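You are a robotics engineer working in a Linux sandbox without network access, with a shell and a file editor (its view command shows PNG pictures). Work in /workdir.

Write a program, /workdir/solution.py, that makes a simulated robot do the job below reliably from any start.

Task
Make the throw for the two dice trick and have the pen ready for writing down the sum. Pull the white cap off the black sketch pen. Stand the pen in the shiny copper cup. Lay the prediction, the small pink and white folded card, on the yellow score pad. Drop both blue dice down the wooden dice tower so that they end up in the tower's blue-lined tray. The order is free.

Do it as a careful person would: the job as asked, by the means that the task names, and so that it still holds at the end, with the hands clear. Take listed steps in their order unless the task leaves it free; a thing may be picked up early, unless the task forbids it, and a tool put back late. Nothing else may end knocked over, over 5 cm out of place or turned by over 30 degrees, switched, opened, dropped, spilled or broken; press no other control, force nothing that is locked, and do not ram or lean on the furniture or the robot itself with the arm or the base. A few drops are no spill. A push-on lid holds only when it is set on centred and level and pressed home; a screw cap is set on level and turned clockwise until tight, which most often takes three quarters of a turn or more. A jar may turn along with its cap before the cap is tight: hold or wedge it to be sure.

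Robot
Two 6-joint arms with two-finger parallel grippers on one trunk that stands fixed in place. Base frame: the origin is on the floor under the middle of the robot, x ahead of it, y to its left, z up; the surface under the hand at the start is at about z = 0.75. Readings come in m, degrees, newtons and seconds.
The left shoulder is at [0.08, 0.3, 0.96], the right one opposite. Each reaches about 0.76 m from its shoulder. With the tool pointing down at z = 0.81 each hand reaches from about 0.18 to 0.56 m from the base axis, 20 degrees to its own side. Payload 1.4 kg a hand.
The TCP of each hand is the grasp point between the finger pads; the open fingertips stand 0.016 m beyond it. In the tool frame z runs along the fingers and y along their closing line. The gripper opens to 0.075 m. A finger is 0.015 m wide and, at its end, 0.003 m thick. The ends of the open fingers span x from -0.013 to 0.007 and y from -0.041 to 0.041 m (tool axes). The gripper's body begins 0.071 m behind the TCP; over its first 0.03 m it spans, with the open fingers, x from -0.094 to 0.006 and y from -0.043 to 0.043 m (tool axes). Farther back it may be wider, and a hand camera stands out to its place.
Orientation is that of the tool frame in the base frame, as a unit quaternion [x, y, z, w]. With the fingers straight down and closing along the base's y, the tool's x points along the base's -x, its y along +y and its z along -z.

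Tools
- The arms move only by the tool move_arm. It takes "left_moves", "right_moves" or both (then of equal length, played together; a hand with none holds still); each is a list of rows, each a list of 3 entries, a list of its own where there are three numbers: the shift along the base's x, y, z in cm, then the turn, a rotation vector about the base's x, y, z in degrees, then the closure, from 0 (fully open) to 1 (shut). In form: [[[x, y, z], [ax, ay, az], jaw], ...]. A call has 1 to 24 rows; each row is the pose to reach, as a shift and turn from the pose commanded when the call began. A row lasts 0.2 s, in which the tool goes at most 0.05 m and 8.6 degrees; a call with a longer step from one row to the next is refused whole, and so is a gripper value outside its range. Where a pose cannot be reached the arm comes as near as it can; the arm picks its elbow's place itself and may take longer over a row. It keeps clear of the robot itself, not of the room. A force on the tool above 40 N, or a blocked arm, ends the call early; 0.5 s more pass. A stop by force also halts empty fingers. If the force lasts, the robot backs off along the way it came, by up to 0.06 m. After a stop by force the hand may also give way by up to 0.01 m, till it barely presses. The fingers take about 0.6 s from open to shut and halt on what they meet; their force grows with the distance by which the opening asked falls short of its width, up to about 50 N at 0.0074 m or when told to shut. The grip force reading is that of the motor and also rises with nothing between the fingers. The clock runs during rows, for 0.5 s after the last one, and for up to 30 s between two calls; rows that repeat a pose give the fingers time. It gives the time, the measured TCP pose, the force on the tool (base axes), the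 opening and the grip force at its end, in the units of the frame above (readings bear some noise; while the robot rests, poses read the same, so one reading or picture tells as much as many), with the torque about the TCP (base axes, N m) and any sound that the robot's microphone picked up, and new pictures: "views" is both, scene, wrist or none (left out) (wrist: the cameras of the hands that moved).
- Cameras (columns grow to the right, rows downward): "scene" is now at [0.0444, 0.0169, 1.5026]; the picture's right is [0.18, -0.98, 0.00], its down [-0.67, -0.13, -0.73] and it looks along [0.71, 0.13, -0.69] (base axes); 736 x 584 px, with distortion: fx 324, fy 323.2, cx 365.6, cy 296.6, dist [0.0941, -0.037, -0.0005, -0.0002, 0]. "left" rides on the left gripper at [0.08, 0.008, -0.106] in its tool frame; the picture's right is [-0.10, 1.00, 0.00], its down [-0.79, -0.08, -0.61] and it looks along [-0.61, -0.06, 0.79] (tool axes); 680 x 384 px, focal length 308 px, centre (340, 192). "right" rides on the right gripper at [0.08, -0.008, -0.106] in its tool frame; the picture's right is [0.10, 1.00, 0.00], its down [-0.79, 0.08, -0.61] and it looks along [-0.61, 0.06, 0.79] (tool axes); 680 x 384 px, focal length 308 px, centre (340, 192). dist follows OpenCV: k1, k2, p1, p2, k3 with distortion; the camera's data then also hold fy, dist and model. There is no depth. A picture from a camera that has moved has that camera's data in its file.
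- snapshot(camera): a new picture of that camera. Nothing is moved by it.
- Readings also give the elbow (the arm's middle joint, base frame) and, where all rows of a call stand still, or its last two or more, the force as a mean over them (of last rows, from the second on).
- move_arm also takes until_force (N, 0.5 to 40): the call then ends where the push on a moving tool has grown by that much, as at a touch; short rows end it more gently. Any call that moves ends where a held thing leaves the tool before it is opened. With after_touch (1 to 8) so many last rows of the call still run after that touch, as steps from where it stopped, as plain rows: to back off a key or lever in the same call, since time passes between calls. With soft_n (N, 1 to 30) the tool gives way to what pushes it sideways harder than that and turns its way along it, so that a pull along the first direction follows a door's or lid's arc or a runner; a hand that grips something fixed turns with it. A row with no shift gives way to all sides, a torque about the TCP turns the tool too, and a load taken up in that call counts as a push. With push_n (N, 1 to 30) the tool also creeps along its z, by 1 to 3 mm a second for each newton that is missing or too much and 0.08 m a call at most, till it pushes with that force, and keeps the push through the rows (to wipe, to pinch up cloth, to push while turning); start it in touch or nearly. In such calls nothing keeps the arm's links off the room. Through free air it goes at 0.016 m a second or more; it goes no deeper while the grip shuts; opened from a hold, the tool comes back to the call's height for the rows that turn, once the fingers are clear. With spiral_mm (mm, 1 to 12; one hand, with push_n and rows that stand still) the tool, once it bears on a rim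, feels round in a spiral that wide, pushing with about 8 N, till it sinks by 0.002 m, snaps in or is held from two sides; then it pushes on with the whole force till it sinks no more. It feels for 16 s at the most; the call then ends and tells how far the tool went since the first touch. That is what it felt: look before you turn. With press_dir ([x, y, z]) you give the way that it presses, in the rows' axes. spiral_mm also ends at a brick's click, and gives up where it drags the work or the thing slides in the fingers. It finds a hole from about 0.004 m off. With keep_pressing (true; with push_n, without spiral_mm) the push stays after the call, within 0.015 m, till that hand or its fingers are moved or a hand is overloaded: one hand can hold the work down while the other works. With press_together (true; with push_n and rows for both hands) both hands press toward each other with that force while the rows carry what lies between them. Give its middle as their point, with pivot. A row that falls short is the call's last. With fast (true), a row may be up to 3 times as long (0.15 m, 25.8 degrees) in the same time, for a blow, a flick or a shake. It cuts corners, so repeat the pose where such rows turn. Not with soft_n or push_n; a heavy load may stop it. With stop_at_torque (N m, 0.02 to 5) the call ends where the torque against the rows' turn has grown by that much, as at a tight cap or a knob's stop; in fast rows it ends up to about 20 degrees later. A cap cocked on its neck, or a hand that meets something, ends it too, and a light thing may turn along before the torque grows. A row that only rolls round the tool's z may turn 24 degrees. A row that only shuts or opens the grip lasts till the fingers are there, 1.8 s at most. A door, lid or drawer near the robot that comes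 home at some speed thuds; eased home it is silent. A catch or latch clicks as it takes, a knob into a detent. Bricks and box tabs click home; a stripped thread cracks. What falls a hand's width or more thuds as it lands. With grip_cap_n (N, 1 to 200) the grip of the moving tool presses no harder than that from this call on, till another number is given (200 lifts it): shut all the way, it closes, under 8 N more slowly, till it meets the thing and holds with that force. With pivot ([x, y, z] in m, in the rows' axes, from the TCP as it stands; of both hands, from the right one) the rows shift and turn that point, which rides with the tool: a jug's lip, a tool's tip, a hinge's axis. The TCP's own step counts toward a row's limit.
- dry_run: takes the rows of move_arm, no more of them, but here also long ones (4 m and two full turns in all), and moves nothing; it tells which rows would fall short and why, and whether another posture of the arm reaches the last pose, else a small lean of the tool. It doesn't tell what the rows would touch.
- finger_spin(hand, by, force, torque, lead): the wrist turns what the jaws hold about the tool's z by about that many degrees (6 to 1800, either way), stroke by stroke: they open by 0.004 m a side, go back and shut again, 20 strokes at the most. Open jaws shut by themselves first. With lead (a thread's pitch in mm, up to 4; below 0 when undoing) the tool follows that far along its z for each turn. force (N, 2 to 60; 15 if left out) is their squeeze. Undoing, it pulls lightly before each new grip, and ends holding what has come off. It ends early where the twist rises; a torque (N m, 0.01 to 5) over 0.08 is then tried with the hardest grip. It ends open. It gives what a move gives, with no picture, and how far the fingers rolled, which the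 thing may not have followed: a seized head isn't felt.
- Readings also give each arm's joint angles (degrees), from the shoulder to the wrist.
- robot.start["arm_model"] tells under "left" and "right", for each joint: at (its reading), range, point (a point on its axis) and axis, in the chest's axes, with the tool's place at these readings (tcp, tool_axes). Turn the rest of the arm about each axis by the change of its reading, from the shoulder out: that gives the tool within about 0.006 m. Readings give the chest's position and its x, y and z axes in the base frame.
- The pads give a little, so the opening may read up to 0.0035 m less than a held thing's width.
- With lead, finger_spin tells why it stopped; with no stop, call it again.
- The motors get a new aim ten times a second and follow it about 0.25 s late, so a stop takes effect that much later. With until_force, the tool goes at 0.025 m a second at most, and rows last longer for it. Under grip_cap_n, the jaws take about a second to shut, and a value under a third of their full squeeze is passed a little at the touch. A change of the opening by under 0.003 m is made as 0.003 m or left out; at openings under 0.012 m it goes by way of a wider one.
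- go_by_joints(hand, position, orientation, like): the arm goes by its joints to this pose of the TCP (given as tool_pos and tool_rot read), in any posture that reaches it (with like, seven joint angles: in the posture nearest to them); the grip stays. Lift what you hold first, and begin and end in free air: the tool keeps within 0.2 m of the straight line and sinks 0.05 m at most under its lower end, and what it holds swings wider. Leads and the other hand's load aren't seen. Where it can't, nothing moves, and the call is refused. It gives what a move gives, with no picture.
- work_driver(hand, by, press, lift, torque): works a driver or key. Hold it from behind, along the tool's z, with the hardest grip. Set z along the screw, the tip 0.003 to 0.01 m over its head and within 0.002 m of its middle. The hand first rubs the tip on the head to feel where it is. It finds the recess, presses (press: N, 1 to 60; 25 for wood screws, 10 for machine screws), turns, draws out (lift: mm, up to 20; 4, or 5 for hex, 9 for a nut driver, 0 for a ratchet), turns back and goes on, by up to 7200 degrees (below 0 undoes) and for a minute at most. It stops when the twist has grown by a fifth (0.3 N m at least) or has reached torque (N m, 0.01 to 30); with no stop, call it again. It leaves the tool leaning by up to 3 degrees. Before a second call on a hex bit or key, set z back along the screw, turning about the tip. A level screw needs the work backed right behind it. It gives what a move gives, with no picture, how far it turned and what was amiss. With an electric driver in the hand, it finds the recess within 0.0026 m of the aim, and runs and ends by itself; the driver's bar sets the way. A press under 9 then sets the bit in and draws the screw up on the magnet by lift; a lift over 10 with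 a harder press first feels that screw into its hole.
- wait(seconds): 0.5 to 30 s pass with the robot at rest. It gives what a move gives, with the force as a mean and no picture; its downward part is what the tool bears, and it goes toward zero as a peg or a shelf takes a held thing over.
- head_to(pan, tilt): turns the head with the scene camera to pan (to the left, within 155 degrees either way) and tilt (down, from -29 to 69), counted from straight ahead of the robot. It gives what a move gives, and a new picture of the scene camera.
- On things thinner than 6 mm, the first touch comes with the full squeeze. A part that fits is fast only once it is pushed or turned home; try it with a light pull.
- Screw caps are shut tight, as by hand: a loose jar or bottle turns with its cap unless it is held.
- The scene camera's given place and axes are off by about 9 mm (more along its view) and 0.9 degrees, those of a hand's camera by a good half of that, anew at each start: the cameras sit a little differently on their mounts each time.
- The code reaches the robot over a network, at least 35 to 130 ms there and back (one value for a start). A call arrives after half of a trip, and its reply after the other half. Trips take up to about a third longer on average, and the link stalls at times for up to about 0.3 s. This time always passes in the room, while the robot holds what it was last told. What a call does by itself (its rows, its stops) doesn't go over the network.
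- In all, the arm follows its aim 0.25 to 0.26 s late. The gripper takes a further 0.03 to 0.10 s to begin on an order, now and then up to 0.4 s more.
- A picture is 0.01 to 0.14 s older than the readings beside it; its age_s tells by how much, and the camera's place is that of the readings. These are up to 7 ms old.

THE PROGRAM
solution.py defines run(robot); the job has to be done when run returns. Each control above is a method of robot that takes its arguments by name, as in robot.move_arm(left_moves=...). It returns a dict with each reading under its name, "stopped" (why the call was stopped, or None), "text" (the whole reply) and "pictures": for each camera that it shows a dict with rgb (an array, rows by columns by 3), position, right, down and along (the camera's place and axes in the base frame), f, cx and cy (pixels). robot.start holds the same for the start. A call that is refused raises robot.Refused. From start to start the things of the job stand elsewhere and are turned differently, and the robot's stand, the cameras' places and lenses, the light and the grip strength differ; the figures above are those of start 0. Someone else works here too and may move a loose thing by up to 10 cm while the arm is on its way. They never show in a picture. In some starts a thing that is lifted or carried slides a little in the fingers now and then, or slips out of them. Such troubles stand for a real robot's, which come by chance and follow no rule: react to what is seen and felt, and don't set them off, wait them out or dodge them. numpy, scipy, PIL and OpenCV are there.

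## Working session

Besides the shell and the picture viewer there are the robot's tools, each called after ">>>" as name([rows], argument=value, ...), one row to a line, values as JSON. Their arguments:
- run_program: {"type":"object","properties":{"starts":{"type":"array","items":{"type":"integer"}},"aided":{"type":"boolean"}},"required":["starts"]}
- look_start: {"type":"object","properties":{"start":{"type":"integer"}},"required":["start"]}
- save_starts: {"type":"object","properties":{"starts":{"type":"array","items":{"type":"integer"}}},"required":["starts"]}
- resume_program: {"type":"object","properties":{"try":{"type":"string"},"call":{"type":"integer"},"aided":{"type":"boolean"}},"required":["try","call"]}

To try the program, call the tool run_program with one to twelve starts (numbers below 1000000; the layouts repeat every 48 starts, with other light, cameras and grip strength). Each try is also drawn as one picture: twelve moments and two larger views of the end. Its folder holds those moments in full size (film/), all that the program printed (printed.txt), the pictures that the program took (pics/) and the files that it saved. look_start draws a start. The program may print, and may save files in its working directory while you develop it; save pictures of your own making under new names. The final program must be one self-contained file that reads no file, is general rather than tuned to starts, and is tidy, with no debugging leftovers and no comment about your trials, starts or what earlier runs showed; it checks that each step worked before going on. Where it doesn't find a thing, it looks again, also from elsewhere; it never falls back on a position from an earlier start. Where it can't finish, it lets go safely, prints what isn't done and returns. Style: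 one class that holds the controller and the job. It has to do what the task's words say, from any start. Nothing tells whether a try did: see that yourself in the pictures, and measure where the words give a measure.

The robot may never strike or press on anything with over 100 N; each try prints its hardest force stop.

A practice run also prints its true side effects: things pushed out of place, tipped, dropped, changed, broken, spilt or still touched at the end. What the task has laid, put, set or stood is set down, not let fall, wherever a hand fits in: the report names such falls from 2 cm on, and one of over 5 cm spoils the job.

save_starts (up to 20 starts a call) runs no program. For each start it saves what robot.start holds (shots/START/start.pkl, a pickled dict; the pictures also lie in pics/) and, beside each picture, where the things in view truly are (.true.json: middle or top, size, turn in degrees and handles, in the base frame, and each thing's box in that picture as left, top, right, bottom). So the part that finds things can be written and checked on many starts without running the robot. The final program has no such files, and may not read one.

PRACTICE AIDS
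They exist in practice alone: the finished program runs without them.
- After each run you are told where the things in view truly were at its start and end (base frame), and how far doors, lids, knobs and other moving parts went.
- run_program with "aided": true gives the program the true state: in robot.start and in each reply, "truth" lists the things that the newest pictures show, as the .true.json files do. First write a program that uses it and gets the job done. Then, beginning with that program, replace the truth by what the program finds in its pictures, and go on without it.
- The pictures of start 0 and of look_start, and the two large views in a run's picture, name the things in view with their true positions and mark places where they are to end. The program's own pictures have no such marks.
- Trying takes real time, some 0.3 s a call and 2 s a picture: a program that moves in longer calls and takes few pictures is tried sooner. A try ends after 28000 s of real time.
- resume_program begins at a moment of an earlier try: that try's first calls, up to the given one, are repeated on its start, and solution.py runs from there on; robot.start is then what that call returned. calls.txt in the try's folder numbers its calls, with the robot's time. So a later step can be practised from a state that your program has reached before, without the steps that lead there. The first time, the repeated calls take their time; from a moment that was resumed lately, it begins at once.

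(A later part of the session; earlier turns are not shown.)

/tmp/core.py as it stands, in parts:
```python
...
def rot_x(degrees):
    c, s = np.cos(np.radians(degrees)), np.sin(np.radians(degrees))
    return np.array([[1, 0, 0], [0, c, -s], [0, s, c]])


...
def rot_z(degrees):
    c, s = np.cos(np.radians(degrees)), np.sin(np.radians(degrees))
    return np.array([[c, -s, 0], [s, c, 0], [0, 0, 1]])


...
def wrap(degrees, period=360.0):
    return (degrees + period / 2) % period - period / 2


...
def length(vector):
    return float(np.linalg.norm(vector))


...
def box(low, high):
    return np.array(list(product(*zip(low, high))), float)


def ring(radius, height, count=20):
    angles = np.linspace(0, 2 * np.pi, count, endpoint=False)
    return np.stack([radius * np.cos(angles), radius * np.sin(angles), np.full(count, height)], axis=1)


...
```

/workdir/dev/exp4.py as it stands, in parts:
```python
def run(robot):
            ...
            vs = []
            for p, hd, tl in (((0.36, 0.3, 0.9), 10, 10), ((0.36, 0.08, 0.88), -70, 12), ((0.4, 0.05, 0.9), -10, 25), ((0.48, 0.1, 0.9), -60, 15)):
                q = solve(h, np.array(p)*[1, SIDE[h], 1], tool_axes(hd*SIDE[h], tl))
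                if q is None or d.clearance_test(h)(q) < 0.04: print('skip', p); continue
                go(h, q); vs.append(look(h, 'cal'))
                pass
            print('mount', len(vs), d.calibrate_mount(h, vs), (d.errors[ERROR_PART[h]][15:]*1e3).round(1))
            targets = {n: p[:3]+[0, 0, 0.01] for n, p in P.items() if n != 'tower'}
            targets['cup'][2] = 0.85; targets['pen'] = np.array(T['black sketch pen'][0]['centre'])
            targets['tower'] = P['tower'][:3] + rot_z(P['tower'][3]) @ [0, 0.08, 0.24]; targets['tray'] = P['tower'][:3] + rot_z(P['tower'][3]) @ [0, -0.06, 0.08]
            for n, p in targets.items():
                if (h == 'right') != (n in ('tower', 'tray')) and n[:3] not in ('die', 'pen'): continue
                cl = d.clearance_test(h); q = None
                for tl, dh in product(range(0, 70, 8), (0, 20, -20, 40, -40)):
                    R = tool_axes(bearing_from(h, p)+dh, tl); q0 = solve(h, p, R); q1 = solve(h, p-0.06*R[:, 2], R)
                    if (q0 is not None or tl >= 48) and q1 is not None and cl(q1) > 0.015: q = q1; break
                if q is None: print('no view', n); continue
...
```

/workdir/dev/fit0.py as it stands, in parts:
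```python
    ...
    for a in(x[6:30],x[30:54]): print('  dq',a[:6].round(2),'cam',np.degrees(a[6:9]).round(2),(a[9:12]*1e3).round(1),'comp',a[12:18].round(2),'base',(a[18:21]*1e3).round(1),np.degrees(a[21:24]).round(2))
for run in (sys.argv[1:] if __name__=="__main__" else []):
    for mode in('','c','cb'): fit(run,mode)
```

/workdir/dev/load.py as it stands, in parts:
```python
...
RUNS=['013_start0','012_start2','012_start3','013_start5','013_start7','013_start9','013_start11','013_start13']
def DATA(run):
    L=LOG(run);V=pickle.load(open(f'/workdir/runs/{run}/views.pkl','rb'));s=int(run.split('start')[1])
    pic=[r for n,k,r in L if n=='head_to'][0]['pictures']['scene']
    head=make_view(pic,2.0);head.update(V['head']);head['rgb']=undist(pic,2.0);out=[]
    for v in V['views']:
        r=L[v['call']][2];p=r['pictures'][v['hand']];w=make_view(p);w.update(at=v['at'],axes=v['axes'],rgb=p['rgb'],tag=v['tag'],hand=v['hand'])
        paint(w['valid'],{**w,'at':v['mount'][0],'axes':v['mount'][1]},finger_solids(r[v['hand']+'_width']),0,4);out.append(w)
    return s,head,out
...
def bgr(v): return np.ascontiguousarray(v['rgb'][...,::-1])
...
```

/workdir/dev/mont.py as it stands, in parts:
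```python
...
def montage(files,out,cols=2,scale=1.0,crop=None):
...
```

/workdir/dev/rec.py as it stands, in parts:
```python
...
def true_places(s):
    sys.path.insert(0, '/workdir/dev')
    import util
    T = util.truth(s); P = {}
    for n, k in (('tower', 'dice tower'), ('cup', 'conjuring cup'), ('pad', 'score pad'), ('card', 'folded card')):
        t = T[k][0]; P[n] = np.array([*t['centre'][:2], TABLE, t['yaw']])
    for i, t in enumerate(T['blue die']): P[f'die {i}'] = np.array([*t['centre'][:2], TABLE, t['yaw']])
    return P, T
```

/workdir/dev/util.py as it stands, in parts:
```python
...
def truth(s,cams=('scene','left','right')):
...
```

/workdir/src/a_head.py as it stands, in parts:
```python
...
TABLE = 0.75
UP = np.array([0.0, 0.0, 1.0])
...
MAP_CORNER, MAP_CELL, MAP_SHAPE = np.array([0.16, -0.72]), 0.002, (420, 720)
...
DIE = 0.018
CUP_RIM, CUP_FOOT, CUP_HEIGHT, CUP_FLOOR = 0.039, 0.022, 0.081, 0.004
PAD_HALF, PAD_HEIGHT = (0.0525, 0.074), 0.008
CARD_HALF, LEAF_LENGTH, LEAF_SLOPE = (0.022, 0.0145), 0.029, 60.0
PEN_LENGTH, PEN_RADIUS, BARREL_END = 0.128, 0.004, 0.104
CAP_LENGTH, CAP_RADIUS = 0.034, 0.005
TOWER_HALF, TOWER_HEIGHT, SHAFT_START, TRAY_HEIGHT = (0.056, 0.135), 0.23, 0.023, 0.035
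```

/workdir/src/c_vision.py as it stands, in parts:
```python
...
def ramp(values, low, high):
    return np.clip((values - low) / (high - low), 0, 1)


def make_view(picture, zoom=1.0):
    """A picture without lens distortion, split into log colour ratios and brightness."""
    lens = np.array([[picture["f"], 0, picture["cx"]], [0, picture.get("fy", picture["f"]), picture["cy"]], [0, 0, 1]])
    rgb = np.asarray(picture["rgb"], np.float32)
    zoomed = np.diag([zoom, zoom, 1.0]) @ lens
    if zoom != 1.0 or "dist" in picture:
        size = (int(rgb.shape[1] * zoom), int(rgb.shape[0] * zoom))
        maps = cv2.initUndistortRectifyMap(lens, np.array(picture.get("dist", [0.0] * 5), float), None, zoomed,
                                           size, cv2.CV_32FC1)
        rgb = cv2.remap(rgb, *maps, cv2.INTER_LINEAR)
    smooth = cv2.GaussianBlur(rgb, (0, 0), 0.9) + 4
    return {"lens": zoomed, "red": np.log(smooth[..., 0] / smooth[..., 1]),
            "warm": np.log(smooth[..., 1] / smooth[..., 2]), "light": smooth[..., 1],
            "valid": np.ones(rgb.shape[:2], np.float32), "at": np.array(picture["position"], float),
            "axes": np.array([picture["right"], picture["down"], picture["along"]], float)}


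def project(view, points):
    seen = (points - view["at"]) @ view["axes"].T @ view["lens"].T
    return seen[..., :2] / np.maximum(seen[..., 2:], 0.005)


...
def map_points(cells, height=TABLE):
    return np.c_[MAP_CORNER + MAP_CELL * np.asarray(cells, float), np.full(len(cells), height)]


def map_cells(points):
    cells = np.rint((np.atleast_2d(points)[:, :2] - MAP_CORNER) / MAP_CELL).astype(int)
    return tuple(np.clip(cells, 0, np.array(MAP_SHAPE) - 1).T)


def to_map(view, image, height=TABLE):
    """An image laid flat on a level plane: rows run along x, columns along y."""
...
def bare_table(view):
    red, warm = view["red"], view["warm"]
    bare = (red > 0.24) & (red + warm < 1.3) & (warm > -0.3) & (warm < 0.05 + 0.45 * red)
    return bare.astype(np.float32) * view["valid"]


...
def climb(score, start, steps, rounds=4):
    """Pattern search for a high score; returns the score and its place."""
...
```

View /workdir/view/a.png

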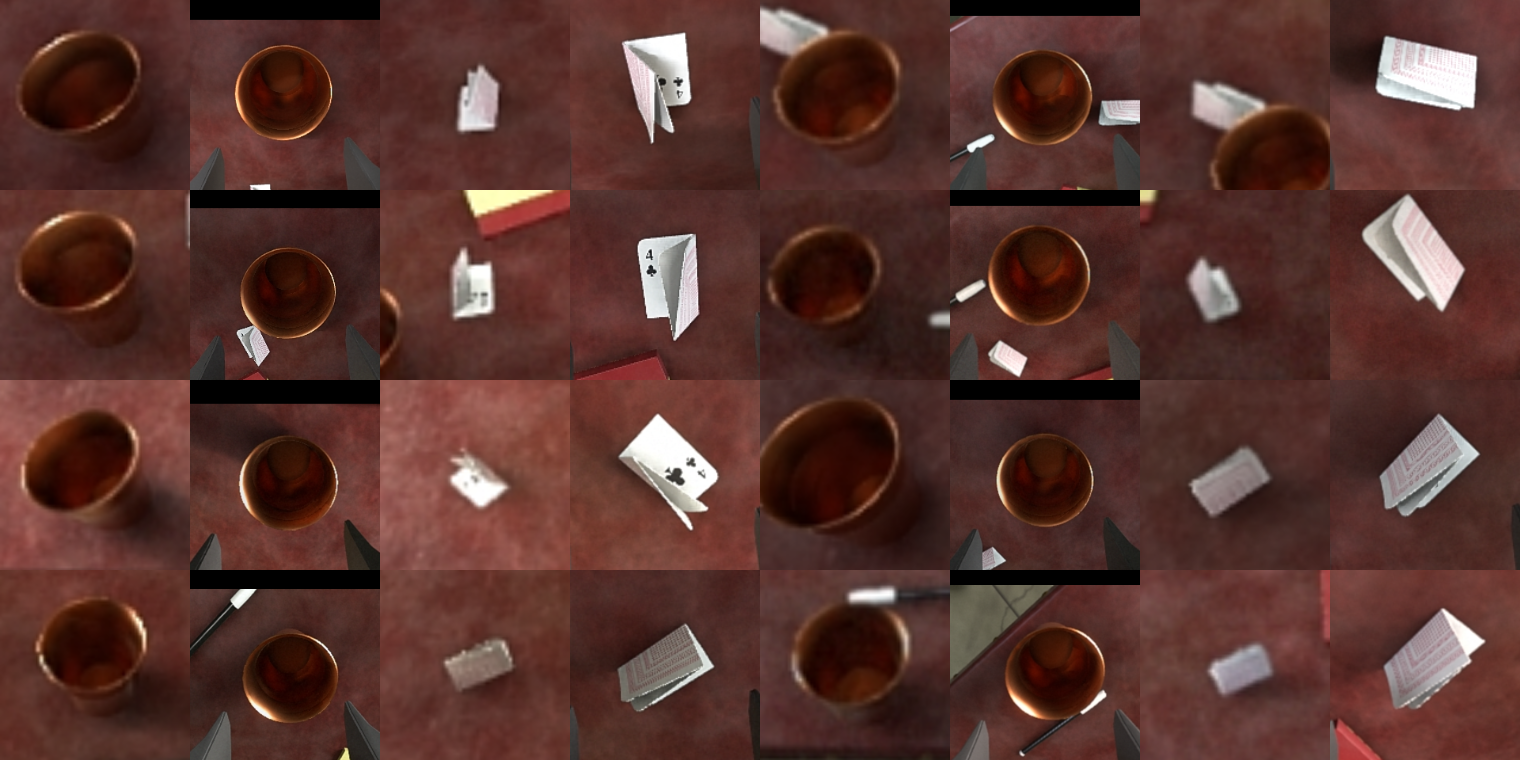

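```bash
cd /workdir; python3 - <<'E'
s=open('src/a_head.py').read()
a=s.index("TOWER_HALF,")
s=s[:a]+'''TRAY_HALF, TRAY_HEIGHT, TRAY_FLOOR, TRAY_WALL = (0.056, 0.135), 0.03, 0.008, 0.008
SHAFT_MIDDLE, SHAFT_HALF, SHAFT_HEIGHT = 0.079, 0.048, 0.23
'''
open('src/a_head.py','w').write(s)
s=open('src/c_vision.py').read()
s=s.replace('''    return {"lens": zoomed, "red": np.log(smooth[..., 0] / smooth[..., 1]),
            "warm": np.log(smooth[..., 1] / smooth[..., 2]), "light": smooth[..., 1],
            "valid": np.ones(rgb.shape[:2], np.float32), "at"''','''    return {"lens": zoomed, "red": np.log(smooth[..., 0] / smooth[..., 1]),
            "warm": np.log(smooth[..., 1] / smooth[..., 2]), "light": smooth[..., 1], "colours": {},
            "valid": (rgb.max(axis=2) > 0).astype(np.float32) if zoom != 1.0 else np.ones(rgb.shape[:2], np.float32), "at"''')
s=s.replace('''(rgb.max(axis=2) > 0).astype(np.float32) if zoom != 1.0 else np.ones(rgb.shape[:2], np.float32), "at"''','''np.ones(rgb.shape[:2], np.float32), "at"''')
open('src/c_vision.py','w').write(s)
E
cat > src/d_things.py <<'E'


# ---------------------------------------------------------------------------- things

def block(half, low, high, middle=(0.0, 0.0)):
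    return box((-half[0], -half[1], low), (half[0], half[1], high)) + [*middle, 0.0]


def rod(start, end, radius):
    """A round rod that lies along x."""
    return np.vstack([ring(radius, x, 8)[:, ::-1] for x in (start, end)]) + CAP_RADIUS * UP


def placed(place, points):
    return points @ rot_z(place[3]).T + place[:3]


LEAF_RISE = rot_x(LEAF_SLOPE)[:, 1]
HINGE = np.array([(-CARD_HALF[0], -CARD_HALF[1], 0.001), (CARD_HALF[0], -CARD_HALF[1], 0.001)])
CARD = [block(CARD_HALF, 0, 0.001), np.vstack([HINGE, HINGE + LEAF_LENGTH * LEAF_RISE, HINGE + 0.026 * rot_x(45)[:, 1]])]
SHAFT = block((SHAFT_HALF, SHAFT_HALF), 0, SHAFT_HEIGHT, (0, SHAFT_MIDDLE))
LINING = block((TRAY_HALF[0] - TRAY_WALL, 0.07), 0.018, 0.018, (0, -0.055))
BARREL = rod(0.003, BARREL_END, PEN_RADIUS)
CAP = rod(-CAP_LENGTH / 2, CAP_LENGTH / 2, CAP_RADIUS)

# For each kind of thing: its parts (convex solids, colour, weight), the angle after which it looks the
# same, and the convex solid that stands out best, for finding places worth a closer fit.
LOOKS = {
    "die": ([([block((DIE / 2, DIE / 2), 0, DIE)], "blue", 1)], 90, block((DIE / 2, DIE / 2), DIE / 2, DIE / 2)),
    "cup": ([([ring(CUP_RIM, CUP_HEIGHT)], "copper", 1)], 0, block((0.03, 0.03), CUP_HEIGHT, CUP_HEIGHT)),
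    "pad": ([([block(PAD_HALF, 0, PAD_HEIGHT)], "paper", 1)], 180, block((0.06, 0.06), PAD_HEIGHT, PAD_HEIGHT)),
    "card": ([(CARD, "pale", 1)], 360, block((0.017, 0.017), 0.01, 0.01)),
    "pen": ([([BARREL], "black", 0.65), ([rod(BARREL_END, PEN_LENGTH, PEN_RADIUS)], "pale", 0.35)], 360, BARREL),
    "cap": ([([CAP], "pale", 1)], 180, CAP),
    "tower": ([([SHAFT, block(TRAY_HALF, 0, TRAY_HEIGHT)], "tower", 1), ([LINING], "lining", 0.25)], 360,
              block((SHAFT_HALF, SHAFT_HALF), 0.14, 0.14, (0, SHAFT_MIDDLE))),
}


def bounds(kind, place):
    """Upright solids that cover a thing."""
    if kind == "cup":
        return [(place[:3] + CUP_HEIGHT / 2 * UP, 0.0, CUP_HEIGHT / 2 * UP, CUP_RIM)]
    solids = [solid for part in LOOKS[kind][0] for solid in part[0]]
    return [(placed(place, (solid.min(axis=0) + solid.max(axis=0)) / 2), place[3], np.ptp(solid, axis=0) / 2, 0.0)
            for solid in solids]


def ground(view, name):
    """A channel of a view as it would be with nothing on the table."""
    small = [cv2.resize(image, None, fx=0.125, fy=0.125, interpolation=cv2.INTER_AREA)
             for image in (view[name] * bare_table(view), bare_table(view))]
    total, weight = (cv2.GaussianBlur(image, (0, 0), 3) + 0.02 * cv2.GaussianBlur(image, (0, 0), 12) +
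                     1e-4 * (image.mean() + 1e-3) for image in small)
    return cv2.resize(total / weight, view[name].shape[::-1])


def colour(view, name):
    """How well each pixel has a named colour, from 0 to 1."""
    red, warm, light = view["red"], view["warm"], view["light"]
    recipes = {
        "grey": lambda: ramp(red / ground(view, "red"), 0.75, 0.45) * ramp(red + warm, -0.6, -0.3),
        "gain": lambda: light / ground(view, "light"),
        "pale": lambda: colour(view, "grey") * ramp(colour(view, "gain"), 0.9, 1.3),
        "black": lambda: ramp(colour(view, "gain") * np.exp(red - ground(view, "red")), 0.8, 0.45) * ramp(red, 0.6, 0.3),
        "paper": lambda: colour(view, "grey") * ramp(colour(view, "gain"), 1.5, 2.0),
        "lining": lambda: ramp(red + warm, 0.0, -0.4),
        "blue": lambda: cv2.morphologyEx(colour(view, "lining"), cv2.MORPH_CLOSE, np.ones((5, 5))),
        "copper": lambda: ramp(red + warm - ground(view, "red") - ground(view, "warm"), 0.2, 0.55) * ramp(red, 0.4, 0.6),
        "wood": lambda: ramp(warm - ground(view, "warm"), 0.12, 0.3) * ramp(red, 0.1, 0.2) * ramp(red, 0.8, 0.65),
        "tower": lambda: np.maximum(colour(view, "wood"), ramp(red + warm, 0.4, 0.1) * ramp(colour(view, "gain"), 2, 1.5)),
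    }
    if name not in view["colours"]:
        view["colours"][name] = recipes[name]().astype(np.float32)
    return view["colours"][name]


def contrast(view, solids, image):
    """From -1 to 1: how well a colour fills the outlines of convex solids, and ends at them."""
    outlines = [project(view, solid) for solid in solids]
    corners = np.vstack(outlines)
    band = int(np.clip(0.12 * np.sqrt(cv2.contourArea(cv2.convexHull(corners.astype(np.float32)))), 3, 12))
    low, high = corners.min(axis=0).astype(int) - band - 1, corners.max(axis=0).astype(int) + band + 2
    start, end = np.maximum(low, 0), np.minimum(high, image.shape[::-1])
    if (end <= start).any() or (high - low).max() > 1500:
        return 0.0
    inside = np.zeros((high - low)[::-1], np.uint8)
    for outline in outlines:
        cv2.fillConvexPoly(inside, cv2.convexHull(np.rint((outline - low) * 16).astype(np.int32)), 255, cv2.LINE_AA, 4)
    around = cv2.dilate(inside, cv2.getStructuringElement(cv2.MORPH_ELLIPSE, (2 * band + 1,) * 2)) - inside
    window = np.s_[start[1]:end[1], start[0]:end[0]]
    crop = np.s_[start[1] - low[1]:end[1] - low[1], start[0] - low[0]:end[0] - low[0]]
    vote = (image[window] - 0.5) * view["valid"][window]
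    return float((vote * inside[crop]).sum() / (inside.sum() + 1) - (vote * around[crop]).sum() / (around.sum() + 1))


def likeness(kind, place, views):
    return np.mean([sum(weight * contrast(view, [placed(place, solid) for solid in solids], colour(view, name))
                        for solids, name, weight in LOOKS[kind][0]) for view in views])


def fit_place(kind, views, middle, headings=None, level=TABLE):
    """The best likeness and place of a thing whose most telling part lies near a point."""
    _, period, mark = LOOKS[kind]
    size = np.ptp(mark, axis=0)[:2]

    def place_of(values):
        return np.r_[values[:2] - (rot_z(values[2]) @ mark.mean(axis=0))[:2], level, values[2]]

    def score(values):
        return likeness(kind, place_of(values), views)

    steps = np.array([size.min() / 4, size.min() / 4, np.clip(12 * size.min() / size.max(), 2, 12) * (period > 0)])
    headings = np.arange(0, max(period, 1), 30) if headings is None else headings
    rough = sorted((climb(score, [*middle[:2], heading], steps * [1, 1, 0], 1) for heading in headings), key=lambda fit: -fit[0])
    quality, values = max((climb(score, start, steps, 4) for _, start in rough[:4]), key=lambda fit: fit[0])
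    return quality, place_of(values)


def find(kind, view, region, count=4):
    """Likenesses and places of what looks like a thing in a region of the map, the best first."""
    parts, period, mark = LOOKS[kind]
    half = np.ptp(mark, axis=0)[:2] / 2 / MAP_CELL
    flat = to_map(view, colour(view, parts[0][1]) * view["valid"], TABLE + mark[:, 2].mean())
    reach = int(1.8 * half.max()) + 4
    grid = np.stack(np.mgrid[-reach:reach + 1, -reach:reach + 1], axis=-1)
    turns = [0] if half[0] == half[1] else np.arange(0, 180, 25 * half[1] / half[0] + 4)
    answers = []
    for turn in turns:
        beyond = (np.abs(grid @ rot_z(turn)[:2, :2]) - half).max(axis=-1)
        inside, around = beyond < 0, (beyond > 1) & (beyond < 3 + 0.6 * half.min())
        answers.append(cv2.filter2D(flat, -1, (inside / inside.sum() - around / around.sum()).astype(np.float32)))
    best, found = np.max(answers, axis=0) * region, []
    while len(found) < count and best.max() > 0.2:
        cell = np.unravel_index(best.argmax(), best.shape)
        cv2.circle(best, (int(cell[1]), int(cell[0])), int(1.3 * half.max()), 0, -1)
        turn = turns[np.argmax([answer[cell] for answer in answers])]
        headings = np.arange(turn, turn + period, 180) if len(turns) > 1 else None
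        found.append(fit_place(kind, [view], map_points([cell])[0], headings))
    return sorted(found, key=lambda fit: -fit[0])
E
cat > dev/t_find.py <<'E'
exec(open('/workdir/dev/load.py').read())
import time
NAMES={'die':'blue die','cup':'conjuring cup','pad':'score pad','card':'folded card','pen':'black sketch pen','tower':'dice tower','cap':'pen cap'}
def tplaces(s,k):
    out=[]
    for t in truth(s)[NAMES[k]]:
        p=np.array([*t['centre'][:2],TABLE,t['yaw']])
        if k=='pen': p[3]+=180;p[:2]-=0.064*rot_z(p[3])[:2,0]
        out.append(p)
    return out
X,Y=np.mgrid[:MAP_SHAPE[0],:MAP_SHAPE[1]]*MAP_CELL+MAP_CORNER[:,None,None]
REG=((X>0.22)&(X<0.86)&(abs(Y)<0.56)).astype(np.float32)
def report(s,k,view,reg=REG,n=4):
    t0=time.time();F=find(k,view,reg,n);T=tplaces(s,k);o=[]
    for q,p in F:
        t=min(T,key=lambda t:length(t[:2]-p[:2]));e=(p-t)[:2]*1e3
        o.append(f'{q:.2f}:({e[0]:.0f},{e[1]:.0f},{wrap(p[3]-t[3],LOOKS[k][1] or 1):.0f})' if length(e)<40 else f'{q:.2f}@{p[0]:.2f},{p[1]:.2f}')
    return ' '.join(o)+f' [{time.time()-t0:.1f}s]'
if __name__=='__main__':
    D=[DATA(r) for r in RUNS]
    for k in sys.argv[1:]:
        for s,head,vs in D: print(k,s,report(s,k,head))
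E
python3 dev/t_find.py die cup pad card pen tower
```

```text
die 0 0.81:(-4,-1,-6) 0.81:(-4,-1,10) 0.78:(-4,-1,-6) 0.78:(-4,-1,-6) [0.2s]
die 2 0.82:(-4,2,14) 0.77:(-5,4,10) 0.47@0.68,-0.41 0.45@0.60,-0.36 [0.2s]
die 3 0.82:(4,3,9) 0.82:(5,3,8) 0.74:(4,5,8) 0.74:(3,5,9) [0.2s]
die 5 0.80:(3,18,8) 0.75:(1,27,5) 0.75:(2,27,8) 0.46@0.52,-0.23 [0.2s]
die 7 0.69:(0,0,-1) 0.66:(-2,2,36) 0.44@0.53,-0.14 0.44@0.62,-0.05 [0.2s]
die 9 0.78:(4,5,3) 0.78:(4,5,6) 0.76:(2,5,1) 0.76:(2,5,2) [0.2s]
die 11 0.76:(4,1,1) 0.62:(6,-2,-8) 0.62:(5,-1,-16) 0.48@0.53,-0.39 [0.2s]
die 13 0.82:(-2,-5,-2) 0.82:(-2,-4,-4) 0.76:(-2,-7,8) 0.76:(-1,-7,10) [0.2s]
cup 0 0.72:(-2,-0,0) 0.28:(-27,-28,0) [0.1s]
cup 2 0.82:(-11,1,0) 0.82:(-11,1,0) [0.1s]
cup 3 0.70:(4,8,0) 0.67:(-4,1,0) [0.1s]
cup 5 0.76:(-11,12,0) 0.76:(-12,12,0) 0.76:(-11,10,0) [0.1s]
cup 7 0.79:(0,2,0) 0.79:(1,2,0) 0.79:(-0,2,0) [0.1s]
cup 9 0.74:(-1,5,0) 0.74:(-1,5,0) 0.73:(-2,5,0) [0.2s]
cup 11 0.77:(-0,-2,0) 0.77:(-2,0,0) 0.26@0.36,0.51 0.22@0.27,0.50 [0.2s]
cup 13 0.78:(-7,-1,0) 0.78:(-7,-1,0) [0.1s]
pad 0 0.84:(-6,0,0) 0.49@0.25,0.40 0.46@0.24,-0.34 0.45@0.25,-0.32 [1.2s]
pad 2 0.81:(1,12,1) 0.50@0.22,-0.36 0.50@0.22,-0.36 0.50@0.22,-0.36 [1.3s]
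pad 3 0.79:(12,10,0) 0.53@0.23,-0.33 0.50@0.90,-0.28 0.46@0.24,0.37 [1.2s]
pad 5 0.82:(14,27,2) 0.52@0.24,-0.34 0.51@0.25,-0.35 0.47@0.22,0.35 [1.3s]
pad 7 0.83:(-9,13,0) 0.48@0.22,0.40 0.46@0.89,-0.23 0.44@0.22,-0.31 [0.9s]
pad 9 0.82:(14,17,1) 0.49@0.85,-0.22 0.22@0.71,-0.55 [0.6s]
pad 11 0.85:(3,7,-0) 0.48@0.85,-0.34 0.25@0.21,0.31 0.18@0.84,-0.04 [0.8s]
pad 13 0.85:(3,-20,0) 0.54@0.27,0.34 0.54@0.27,0.34 0.41@0.24,-0.09 [1.3s]
card 0 0.69:(-6,0,1) 0.68:(-6,0,2) 0.52@0.87,0.07 0.50@0.28,-0.46 [0.4s]
card 2 0.68:(-3,8,3) 0.56@0.24,-0.53 0.53@0.82,-0.02 0.51@0.82,-0.05 [0.3s]
card 3 0.69:(1,4,4) 0.61@0.26,-0.50 0.55@0.82,0.03 0.52@0.83,0.01 [0.4s]
card 5 0.59@0.27,-0.52 0.55:(-8,20,12) 0.54@0.82,0.01 0.53@0.82,-0.02 [0.4s]
card 7 0.78:(-4,-1,0) 0.52@0.70,-0.56 0.50@0.82,0.09 0.48@0.25,0.52 [0.4s]
card 9 0.70:(0,6,2) 0.52@0.78,0.08 0.50@0.78,0.06 0.46@0.67,-0.55 [0.4s]
card 11 0.84:(6,0,-2) 0.49@0.78,-0.03 0.49@0.66,0.13 0.45@0.79,-0.06 [0.3s]
card 13 0.59:(0,-1,0) 0.51@0.29,0.45 0.49@0.28,-0.52 0.47@0.70,0.06 [0.3s]
pen 0 0.31:(-7,-2,-1) 0.30@0.58,-0.23 0.29@0.62,-0.24 0.23@0.17,0.03 [1.0s]
pen 2 0.21@0.28,-0.02 0.16@0.65,-0.46 [0.8s]
pen 3 0.28@0.50,-0.14 0.27@0.52,-0.27 0.23@0.58,-0.31 0.22@0.29,0.00 [0.8s]
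pen 5 0.28@0.49,-0.23 0.25@0.55,-0.25 0.20@0.62,-0.19 0.18@0.29,-0.02 [0.9s]
pen 7 0.42:(-4,11,-0) 0.33@0.59,-0.05 0.27@0.27,0.48 0.25@0.27,0.56 [0.9s]
pen 9 0.34:(0,2,1) 0.28@0.40,-0.23 0.28@0.46,-0.18 0.23@0.58,-0.31 [0.8s]
pen 11 0.26@0.56,-0.36 0.25@0.65,-0.35 0.23@0.69,-0.36 0.22@0.59,-0.33 [0.7s]
pen 13 0.43:(-6,-4,-1) 0.34@0.32,0.40 0.28@0.32,0.48 0.24@0.31,-0.26 [0.8s]
tower 0 0.76:(-1,-1,-2) 0.58@0.57,-0.18 0.57@0.57,-0.18 0.32@0.87,-0.64 [3.7s]
tower 2 0.90:(-5,3,-2) 0.90:(-4,1,-2) 0.21@0.96,0.44 0.07@0.57,0.46 [3.7s]
tower 3 0.87:(14,1,-0) 0.87:(14,1,-0) 0.86:(11,4,1) 0.34@0.79,-0.70 [3.9s]
tower 5 0.72:(15,19,2) 0.72:(16,19,2) 0.54@0.68,-0.25 0.31@0.80,-0.70 [3.6s]
tower 7 0.74:(-2,-0,3) 0.74:(-2,-0,3) 0.74:(-3,1,3) 0.34@0.82,-0.67 [3.6s]
tower 9 0.82:(12,4,1) 0.50:(4,5,-179) 0.33@1.00,0.54 0.32@0.79,-0.66 [4.3s]
tower 11 0.84:(-3,-4,2) 0.77:(-8,3,-10) 0.52@0.53,-0.49 0.40@1.02,0.47 [3.7s]
tower 13 0.70:(-1,-10,-1) 0.70:(-7,-1,-2) 0.40@0.56,-0.30 0.16@0.66,0.74 [3.6s]
```

```bash
cd /workdir; cat > /tmp/a.py <<'E'
exec(open('/workdir/dev/load.py').read())
ims=[]
for run in RUNS[:8]:
    s,head,vs=DATA(run);T=truth(s);c=np.array(T['black sketch pen'][0]['centre'])
    w=[v for v in vs if v['tag']=='pen' and v['hand']=='right'][0]
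    for v,sz in((head,190),(w,380)):
        ratio=colour(v,'gain')*np.exp(v['red']-ground(v,'red'))
        g=cv2.cvtColor((ramp(ratio,0,1.2)*255).astype(np.uint8),cv2.COLOR_GRAY2BGR);g2=cv2.cvtColor((colour(v,'grey')*255).astype(np.uint8),cv2.COLOR_GRAY2BGR)
        ims.append(np.vstack([cv2.resize(crop(i,project(v,c),sz,sz*5//12 if v is head else sz*2//3),(190,80 if v is head else 127)) for i in(bgr(v),g,g2)]))
montage(ims,'view/a.png',8,1)
E
python3 /tmp/a.py
```

```text
(no output)
```

View /workdir/view/a.png

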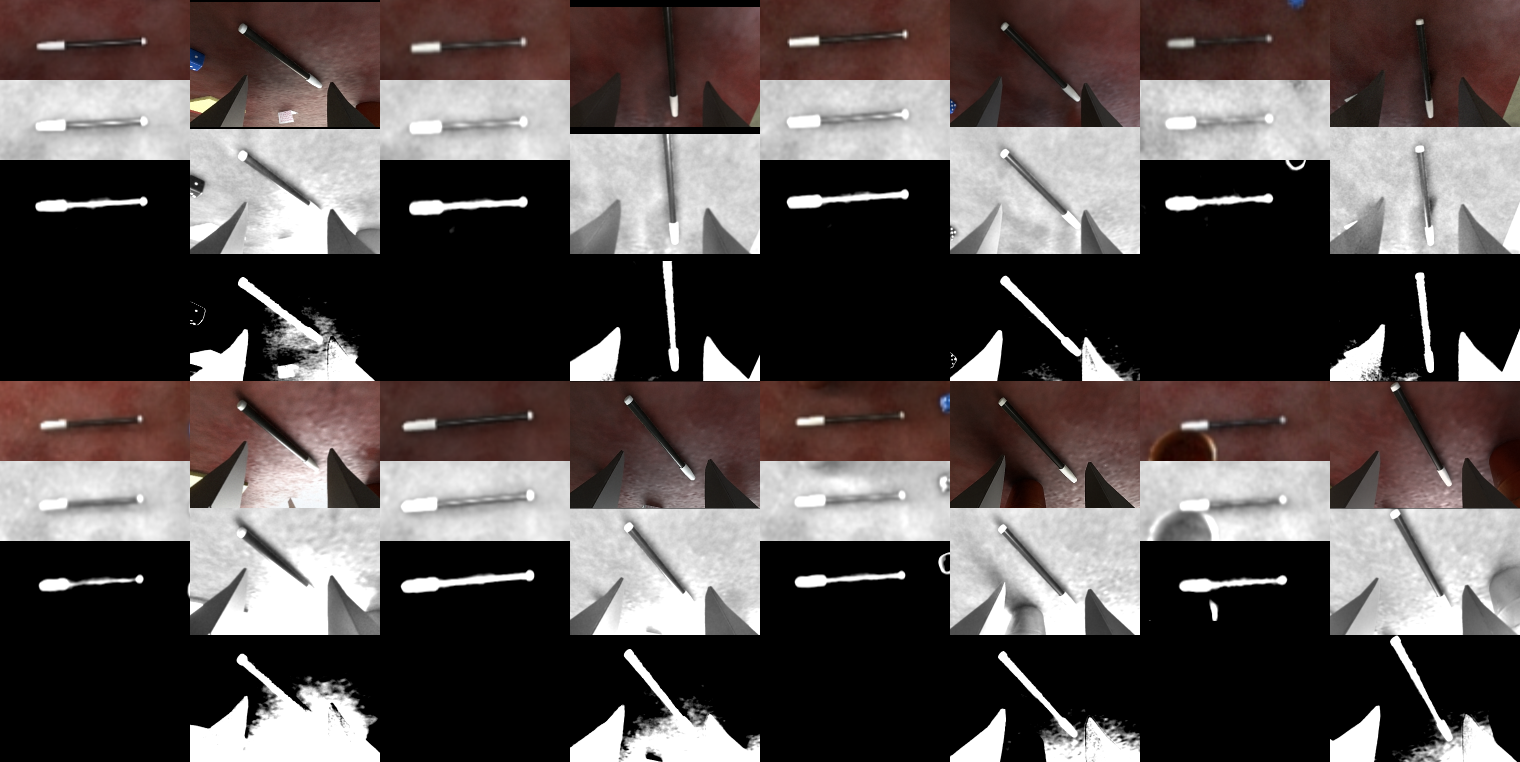

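```bash
cd /workdir; python3 - <<'E'
s=open('src/d_things.py').read()
s=s.replace('''        "black": lambda: ramp(colour(view, "gain") * np.exp(red - ground(view, "red")), 0.8, 0.45) * ramp(red, 0.6, 0.3),
        "paper": lambda: colour(view, "grey") * ramp(colour(view, "gain"), 1.5, 2.0),
''','''        "white": lambda: colour(view, "grey") * ramp(colour(view, "gain"), 1.3, 1.9),
        "black": lambda: colour(view, "grey") - colour(view, "white"),
''')
s=s.replace('ramp(red / ground(view, "red"), 0.75, 0.45)','ramp(red / ground(view, "red"), 0.8, 0.45)')
s=s.replace('"paper", 1)','"white", 1)').replace('PEN_RADIUS)], "pale", 0.35)','PEN_RADIUS)], "white", 0.35)').replace('[CAP], "pale"','[CAP], "white"')
s=s.replace('''def contrast(view, solids, image):
    """From -1 to 1: how well a colour fills the outlines of convex solids, and ends at them."""''','''def contrast(view, solids, image, unsure=()):
    """From 0 to 1: how well a colour fills the outlines of convex solids, and ends at them."""''')
s=s.replace('''    window = np.s_''','''    for solid in unsure:
        cv2.fillConvexPoly(around, cv2.convexHull(np.rint(project(view, solid) - low).astype(np.int32)), 0)
    window = np.s_''')
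s=s.replace('''    return float((vote * inside[crop]).sum() / (inside.sum() + 1) - (vote * around[crop]).sum() / (around.sum() + 1))
''','''    fill, spill = ((vote * mask[crop]).sum() / (mask.sum() + 1) for mask in (inside, around))
    return float((0.5 + fill) * (0.5 - spill))
''')
s=s.replace('''    return np.mean([sum(weight * contrast(view, [placed(place, solid) for solid in solids], colour(view, name))
''','''    unsure = [placed(place, CUP)] if kind == "cup" else []
    return np.mean([sum(weight * contrast(view, [placed(place, solid) for solid in solids], colour(view, name), unsure)
''')
s=s.replace("BARREL = rod(0.003","CUP = np.vstack([ring(CUP_FOOT, 0), ring(CUP_RIM, CUP_HEIGHT)])\nBARREL = rod(0.005")
s=s.replace('''        found.append(fit_place(kind, [view], map_points([cell])[0], headings))
''','''        found.append(fit_place(kind, [view], map_points([cell])[0], headings))
        row, column = map_cells(placed(found[-1][1], mark.mean(axis=0)))
        cv2.circle(best, (int(column[0]), int(row[0])), int(0.012 / MAP_CELL + 1.5 * half.max()), 0, -1)
''')
s=s.replace('''    "tower": ([([SHAFT, block(TRAY_HALF, 0, TRAY_HEIGHT)], "tower", 1), ([LINING], "lining", 0.25)]''','''    "tower": ([([SHAFT, block(TRAY_HALF, 0, TRAY_HEIGHT)], "tower", 0.8), ([LINING], "lining", 0.2)]''')
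open('src/d_things.py','w').write(s)
s=open('src/a_head.py').read()
s=s.replace("(0.0525, 0.074)","(0.0525, 0.065)")
open('src/a_head.py','w').write(s)
s=open('dev/t_find.py').read()
s=s.replace("def report(s,k,view,reg=REG,n=4)","def report(s,k,view,reg=REG,n=3)")
s+='''        if k=='tower':
            ims=[]
            for s,head,vs in D:
                q,p=find(k,head,REG,1)[0];im=np.hstack([crop(i,project(head,p[:3]+[0,0,.1]),380,400) for i in (bgr(head),cv2.cvtColor((colour(head,'tower')*255).astype(np.uint8),cv2.COLOR_GRAY2BGR))]);ims.append(im)
            montage(ims,'view/a.png',4,0.5)
'''
open('dev/t_find.py','w').write(s)
E
python3 dev/t_find.py die cup pad card pen tower
```

```text
die 0 0.81:(-4,-1,-6) 0.78:(-4,-1,-6) 0.49@0.53,-0.21 [0.2s]
die 2 0.82:(-4,2,14) 0.78:(-5,4,2) 0.52@0.60,-0.36 [0.1s]
die 3 0.82:(4,3,9) 0.74:(4,4,14) 0.50@0.55,-0.28 [0.2s]
die 5 0.80:(3,18,12) 0.75:(1,27,5) 0.49@0.51,-0.23 [0.2s]
die 7 0.69:(0,0,0) 0.66:(-2,2,36) 0.48@0.62,-0.05 [0.1s]
die 9 0.78:(4,5,3) 0.76:(2,5,2) 0.47@0.42,-0.24 [0.1s]
die 11 0.76:(4,1,1) 0.63:(5,-1,-10) 0.51@0.53,-0.39 [0.2s]
die 13 0.83:(-2,-4,-4) 0.76:(-2,-7,8) 0.48@0.60,-0.28 [0.2s]
cup 0 0.82:(-2,-2,0) [0.1s]
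cup 2 0.85:(-9,3,0) [0.1s]
cup 3 0.83:(-2,2,0) [0.1s]
cup 5 0.86:(-11,12,0) [0.1s]
cup 7 0.84:(2,0,0) [0.1s]
cup 9 0.88:(-1,5,0) [0.1s]
cup 11 0.84:(0,0,0) 0.33@0.36,0.51 0.26@0.28,0.50 [0.1s]
cup 13 0.81:(-1,-1,0) [0.1s]
pad 0 0.92:(-13,0,0) 0.53@0.24,-0.36 0.52@0.24,0.43 [0.9s]
pad 2 0.91:(5,14,1) 0.54@0.22,-0.37 0.40@0.23,0.36 [0.9s]
pad 3 0.89:(16,10,0) 0.57@0.89,-0.27 0.54@0.23,0.37 [0.6s]
pad 5 0.90:(7,27,2) 0.55@0.24,-0.36 0.54@0.24,-0.36 [0.9s]
pad 7 0.94:(-5,9,0) 0.54@0.89,-0.22 0.54@0.22,-0.31 [0.6s]
pad 9 0.90:(15,21,1) 0.56@0.85,-0.22 0.29@0.71,-0.54 [0.5s]
pad 11 0.93:(3,7,-0) 0.55@0.85,-0.33 0.22@0.84,-0.04 [0.4s]
pad 13 0.95:(3,-16,0) 0.58@0.27,0.34 0.58@0.27,0.35 [1.0s]
card 0 0.67:(-6,0,4) 0.58@0.87,0.07 0.53@0.28,-0.46 [0.3s]
card 2 0.69:(-3,8,3) 0.59@0.82,-0.02 0.57@0.24,-0.53 [0.3s]
card 3 0.67:(1,4,4) 0.64@0.26,-0.50 0.61@0.82,0.03 [0.3s]
card 5 0.61@0.27,-0.52 0.59@0.82,-0.02 0.58:(-12,12,-85) [0.3s]
card 7 0.77:(-4,-2,-176) 0.56@0.82,0.09 0.54@0.25,0.52 [0.3s]
card 9 0.68:(0,6,2) 0.56@0.78,0.06 0.51@0.68,-0.54 [0.3s]
card 11 0.83:(6,0,-2) 0.56@0.78,-0.03 0.53@0.79,-0.06 [0.3s]
card 13 0.58:(8,-12,-105) 0.57@0.29,0.45 0.54@0.28,-0.52 [0.3s]
pen 0 0.61:(-6,-1,-2) 0.44@0.31,-0.39 0.43@0.31,-0.61 [0.8s]
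pen 2 0.60:(-7,2,-1) 0.40@0.26,-0.43 0.35@0.62,-0.47 [0.7s]
pen 3 0.61:(2,3,-0) 0.47@0.58,-0.20 0.40@0.45,-0.20 [0.7s]
pen 5 0.58:(2,13,3) 0.46@0.61,-0.27 0.41@0.26,0.21 [0.7s]
pen 7 0.49@0.62,-0.04 0.49@0.26,0.48 0.47@0.26,-0.39 [0.7s]
pen 9 0.64:(2,3,1) 0.44@0.22,-0.37 0.39@0.50,-0.20 [0.7s]
pen 11 0.60:(2,-0,-2) 0.39@0.64,-0.36 0.38@0.64,-0.28 [0.7s]
pen 13 0.62:(-4,-3,-1) 0.56@0.65,-0.35 0.41@0.24,-0.60 [0.7s]
tower 0 0.64:(-1,-1,-2) 0.50@0.57,-0.18 0.33@0.88,-0.64 [3.3s]
tower 2 0.73:(-5,3,-2) 0.73:(-4,1,-2) 0.31@0.40,0.69 [5.0s]
tower 3 0.73:(11,4,-0) 0.72:(10,5,-0) 0.34@0.80,-0.70 [4.2s]
tower 5 0.62:(15,19,2) 0.48@0.54,-0.20 0.48@0.54,-0.20 [3.0s]
tower 7 0.63:(-2,-0,3) 0.33@0.82,-0.67 0.27@0.78,0.77 [3.7s]
tower 9 0.67:(16,1,1) 0.55@0.48,-0.25 0.29@1.04,0.57 [4.3s]
tower 11 0.69:(-3,-1,2) 0.69:(-0,-8,-1) 0.49@0.58,-0.44 [4.1s]
tower 13 0.61:(-1,-10,-1) 0.61:(-0,-11,-1) 0.60:(-7,-1,-2) [3.6s]
```

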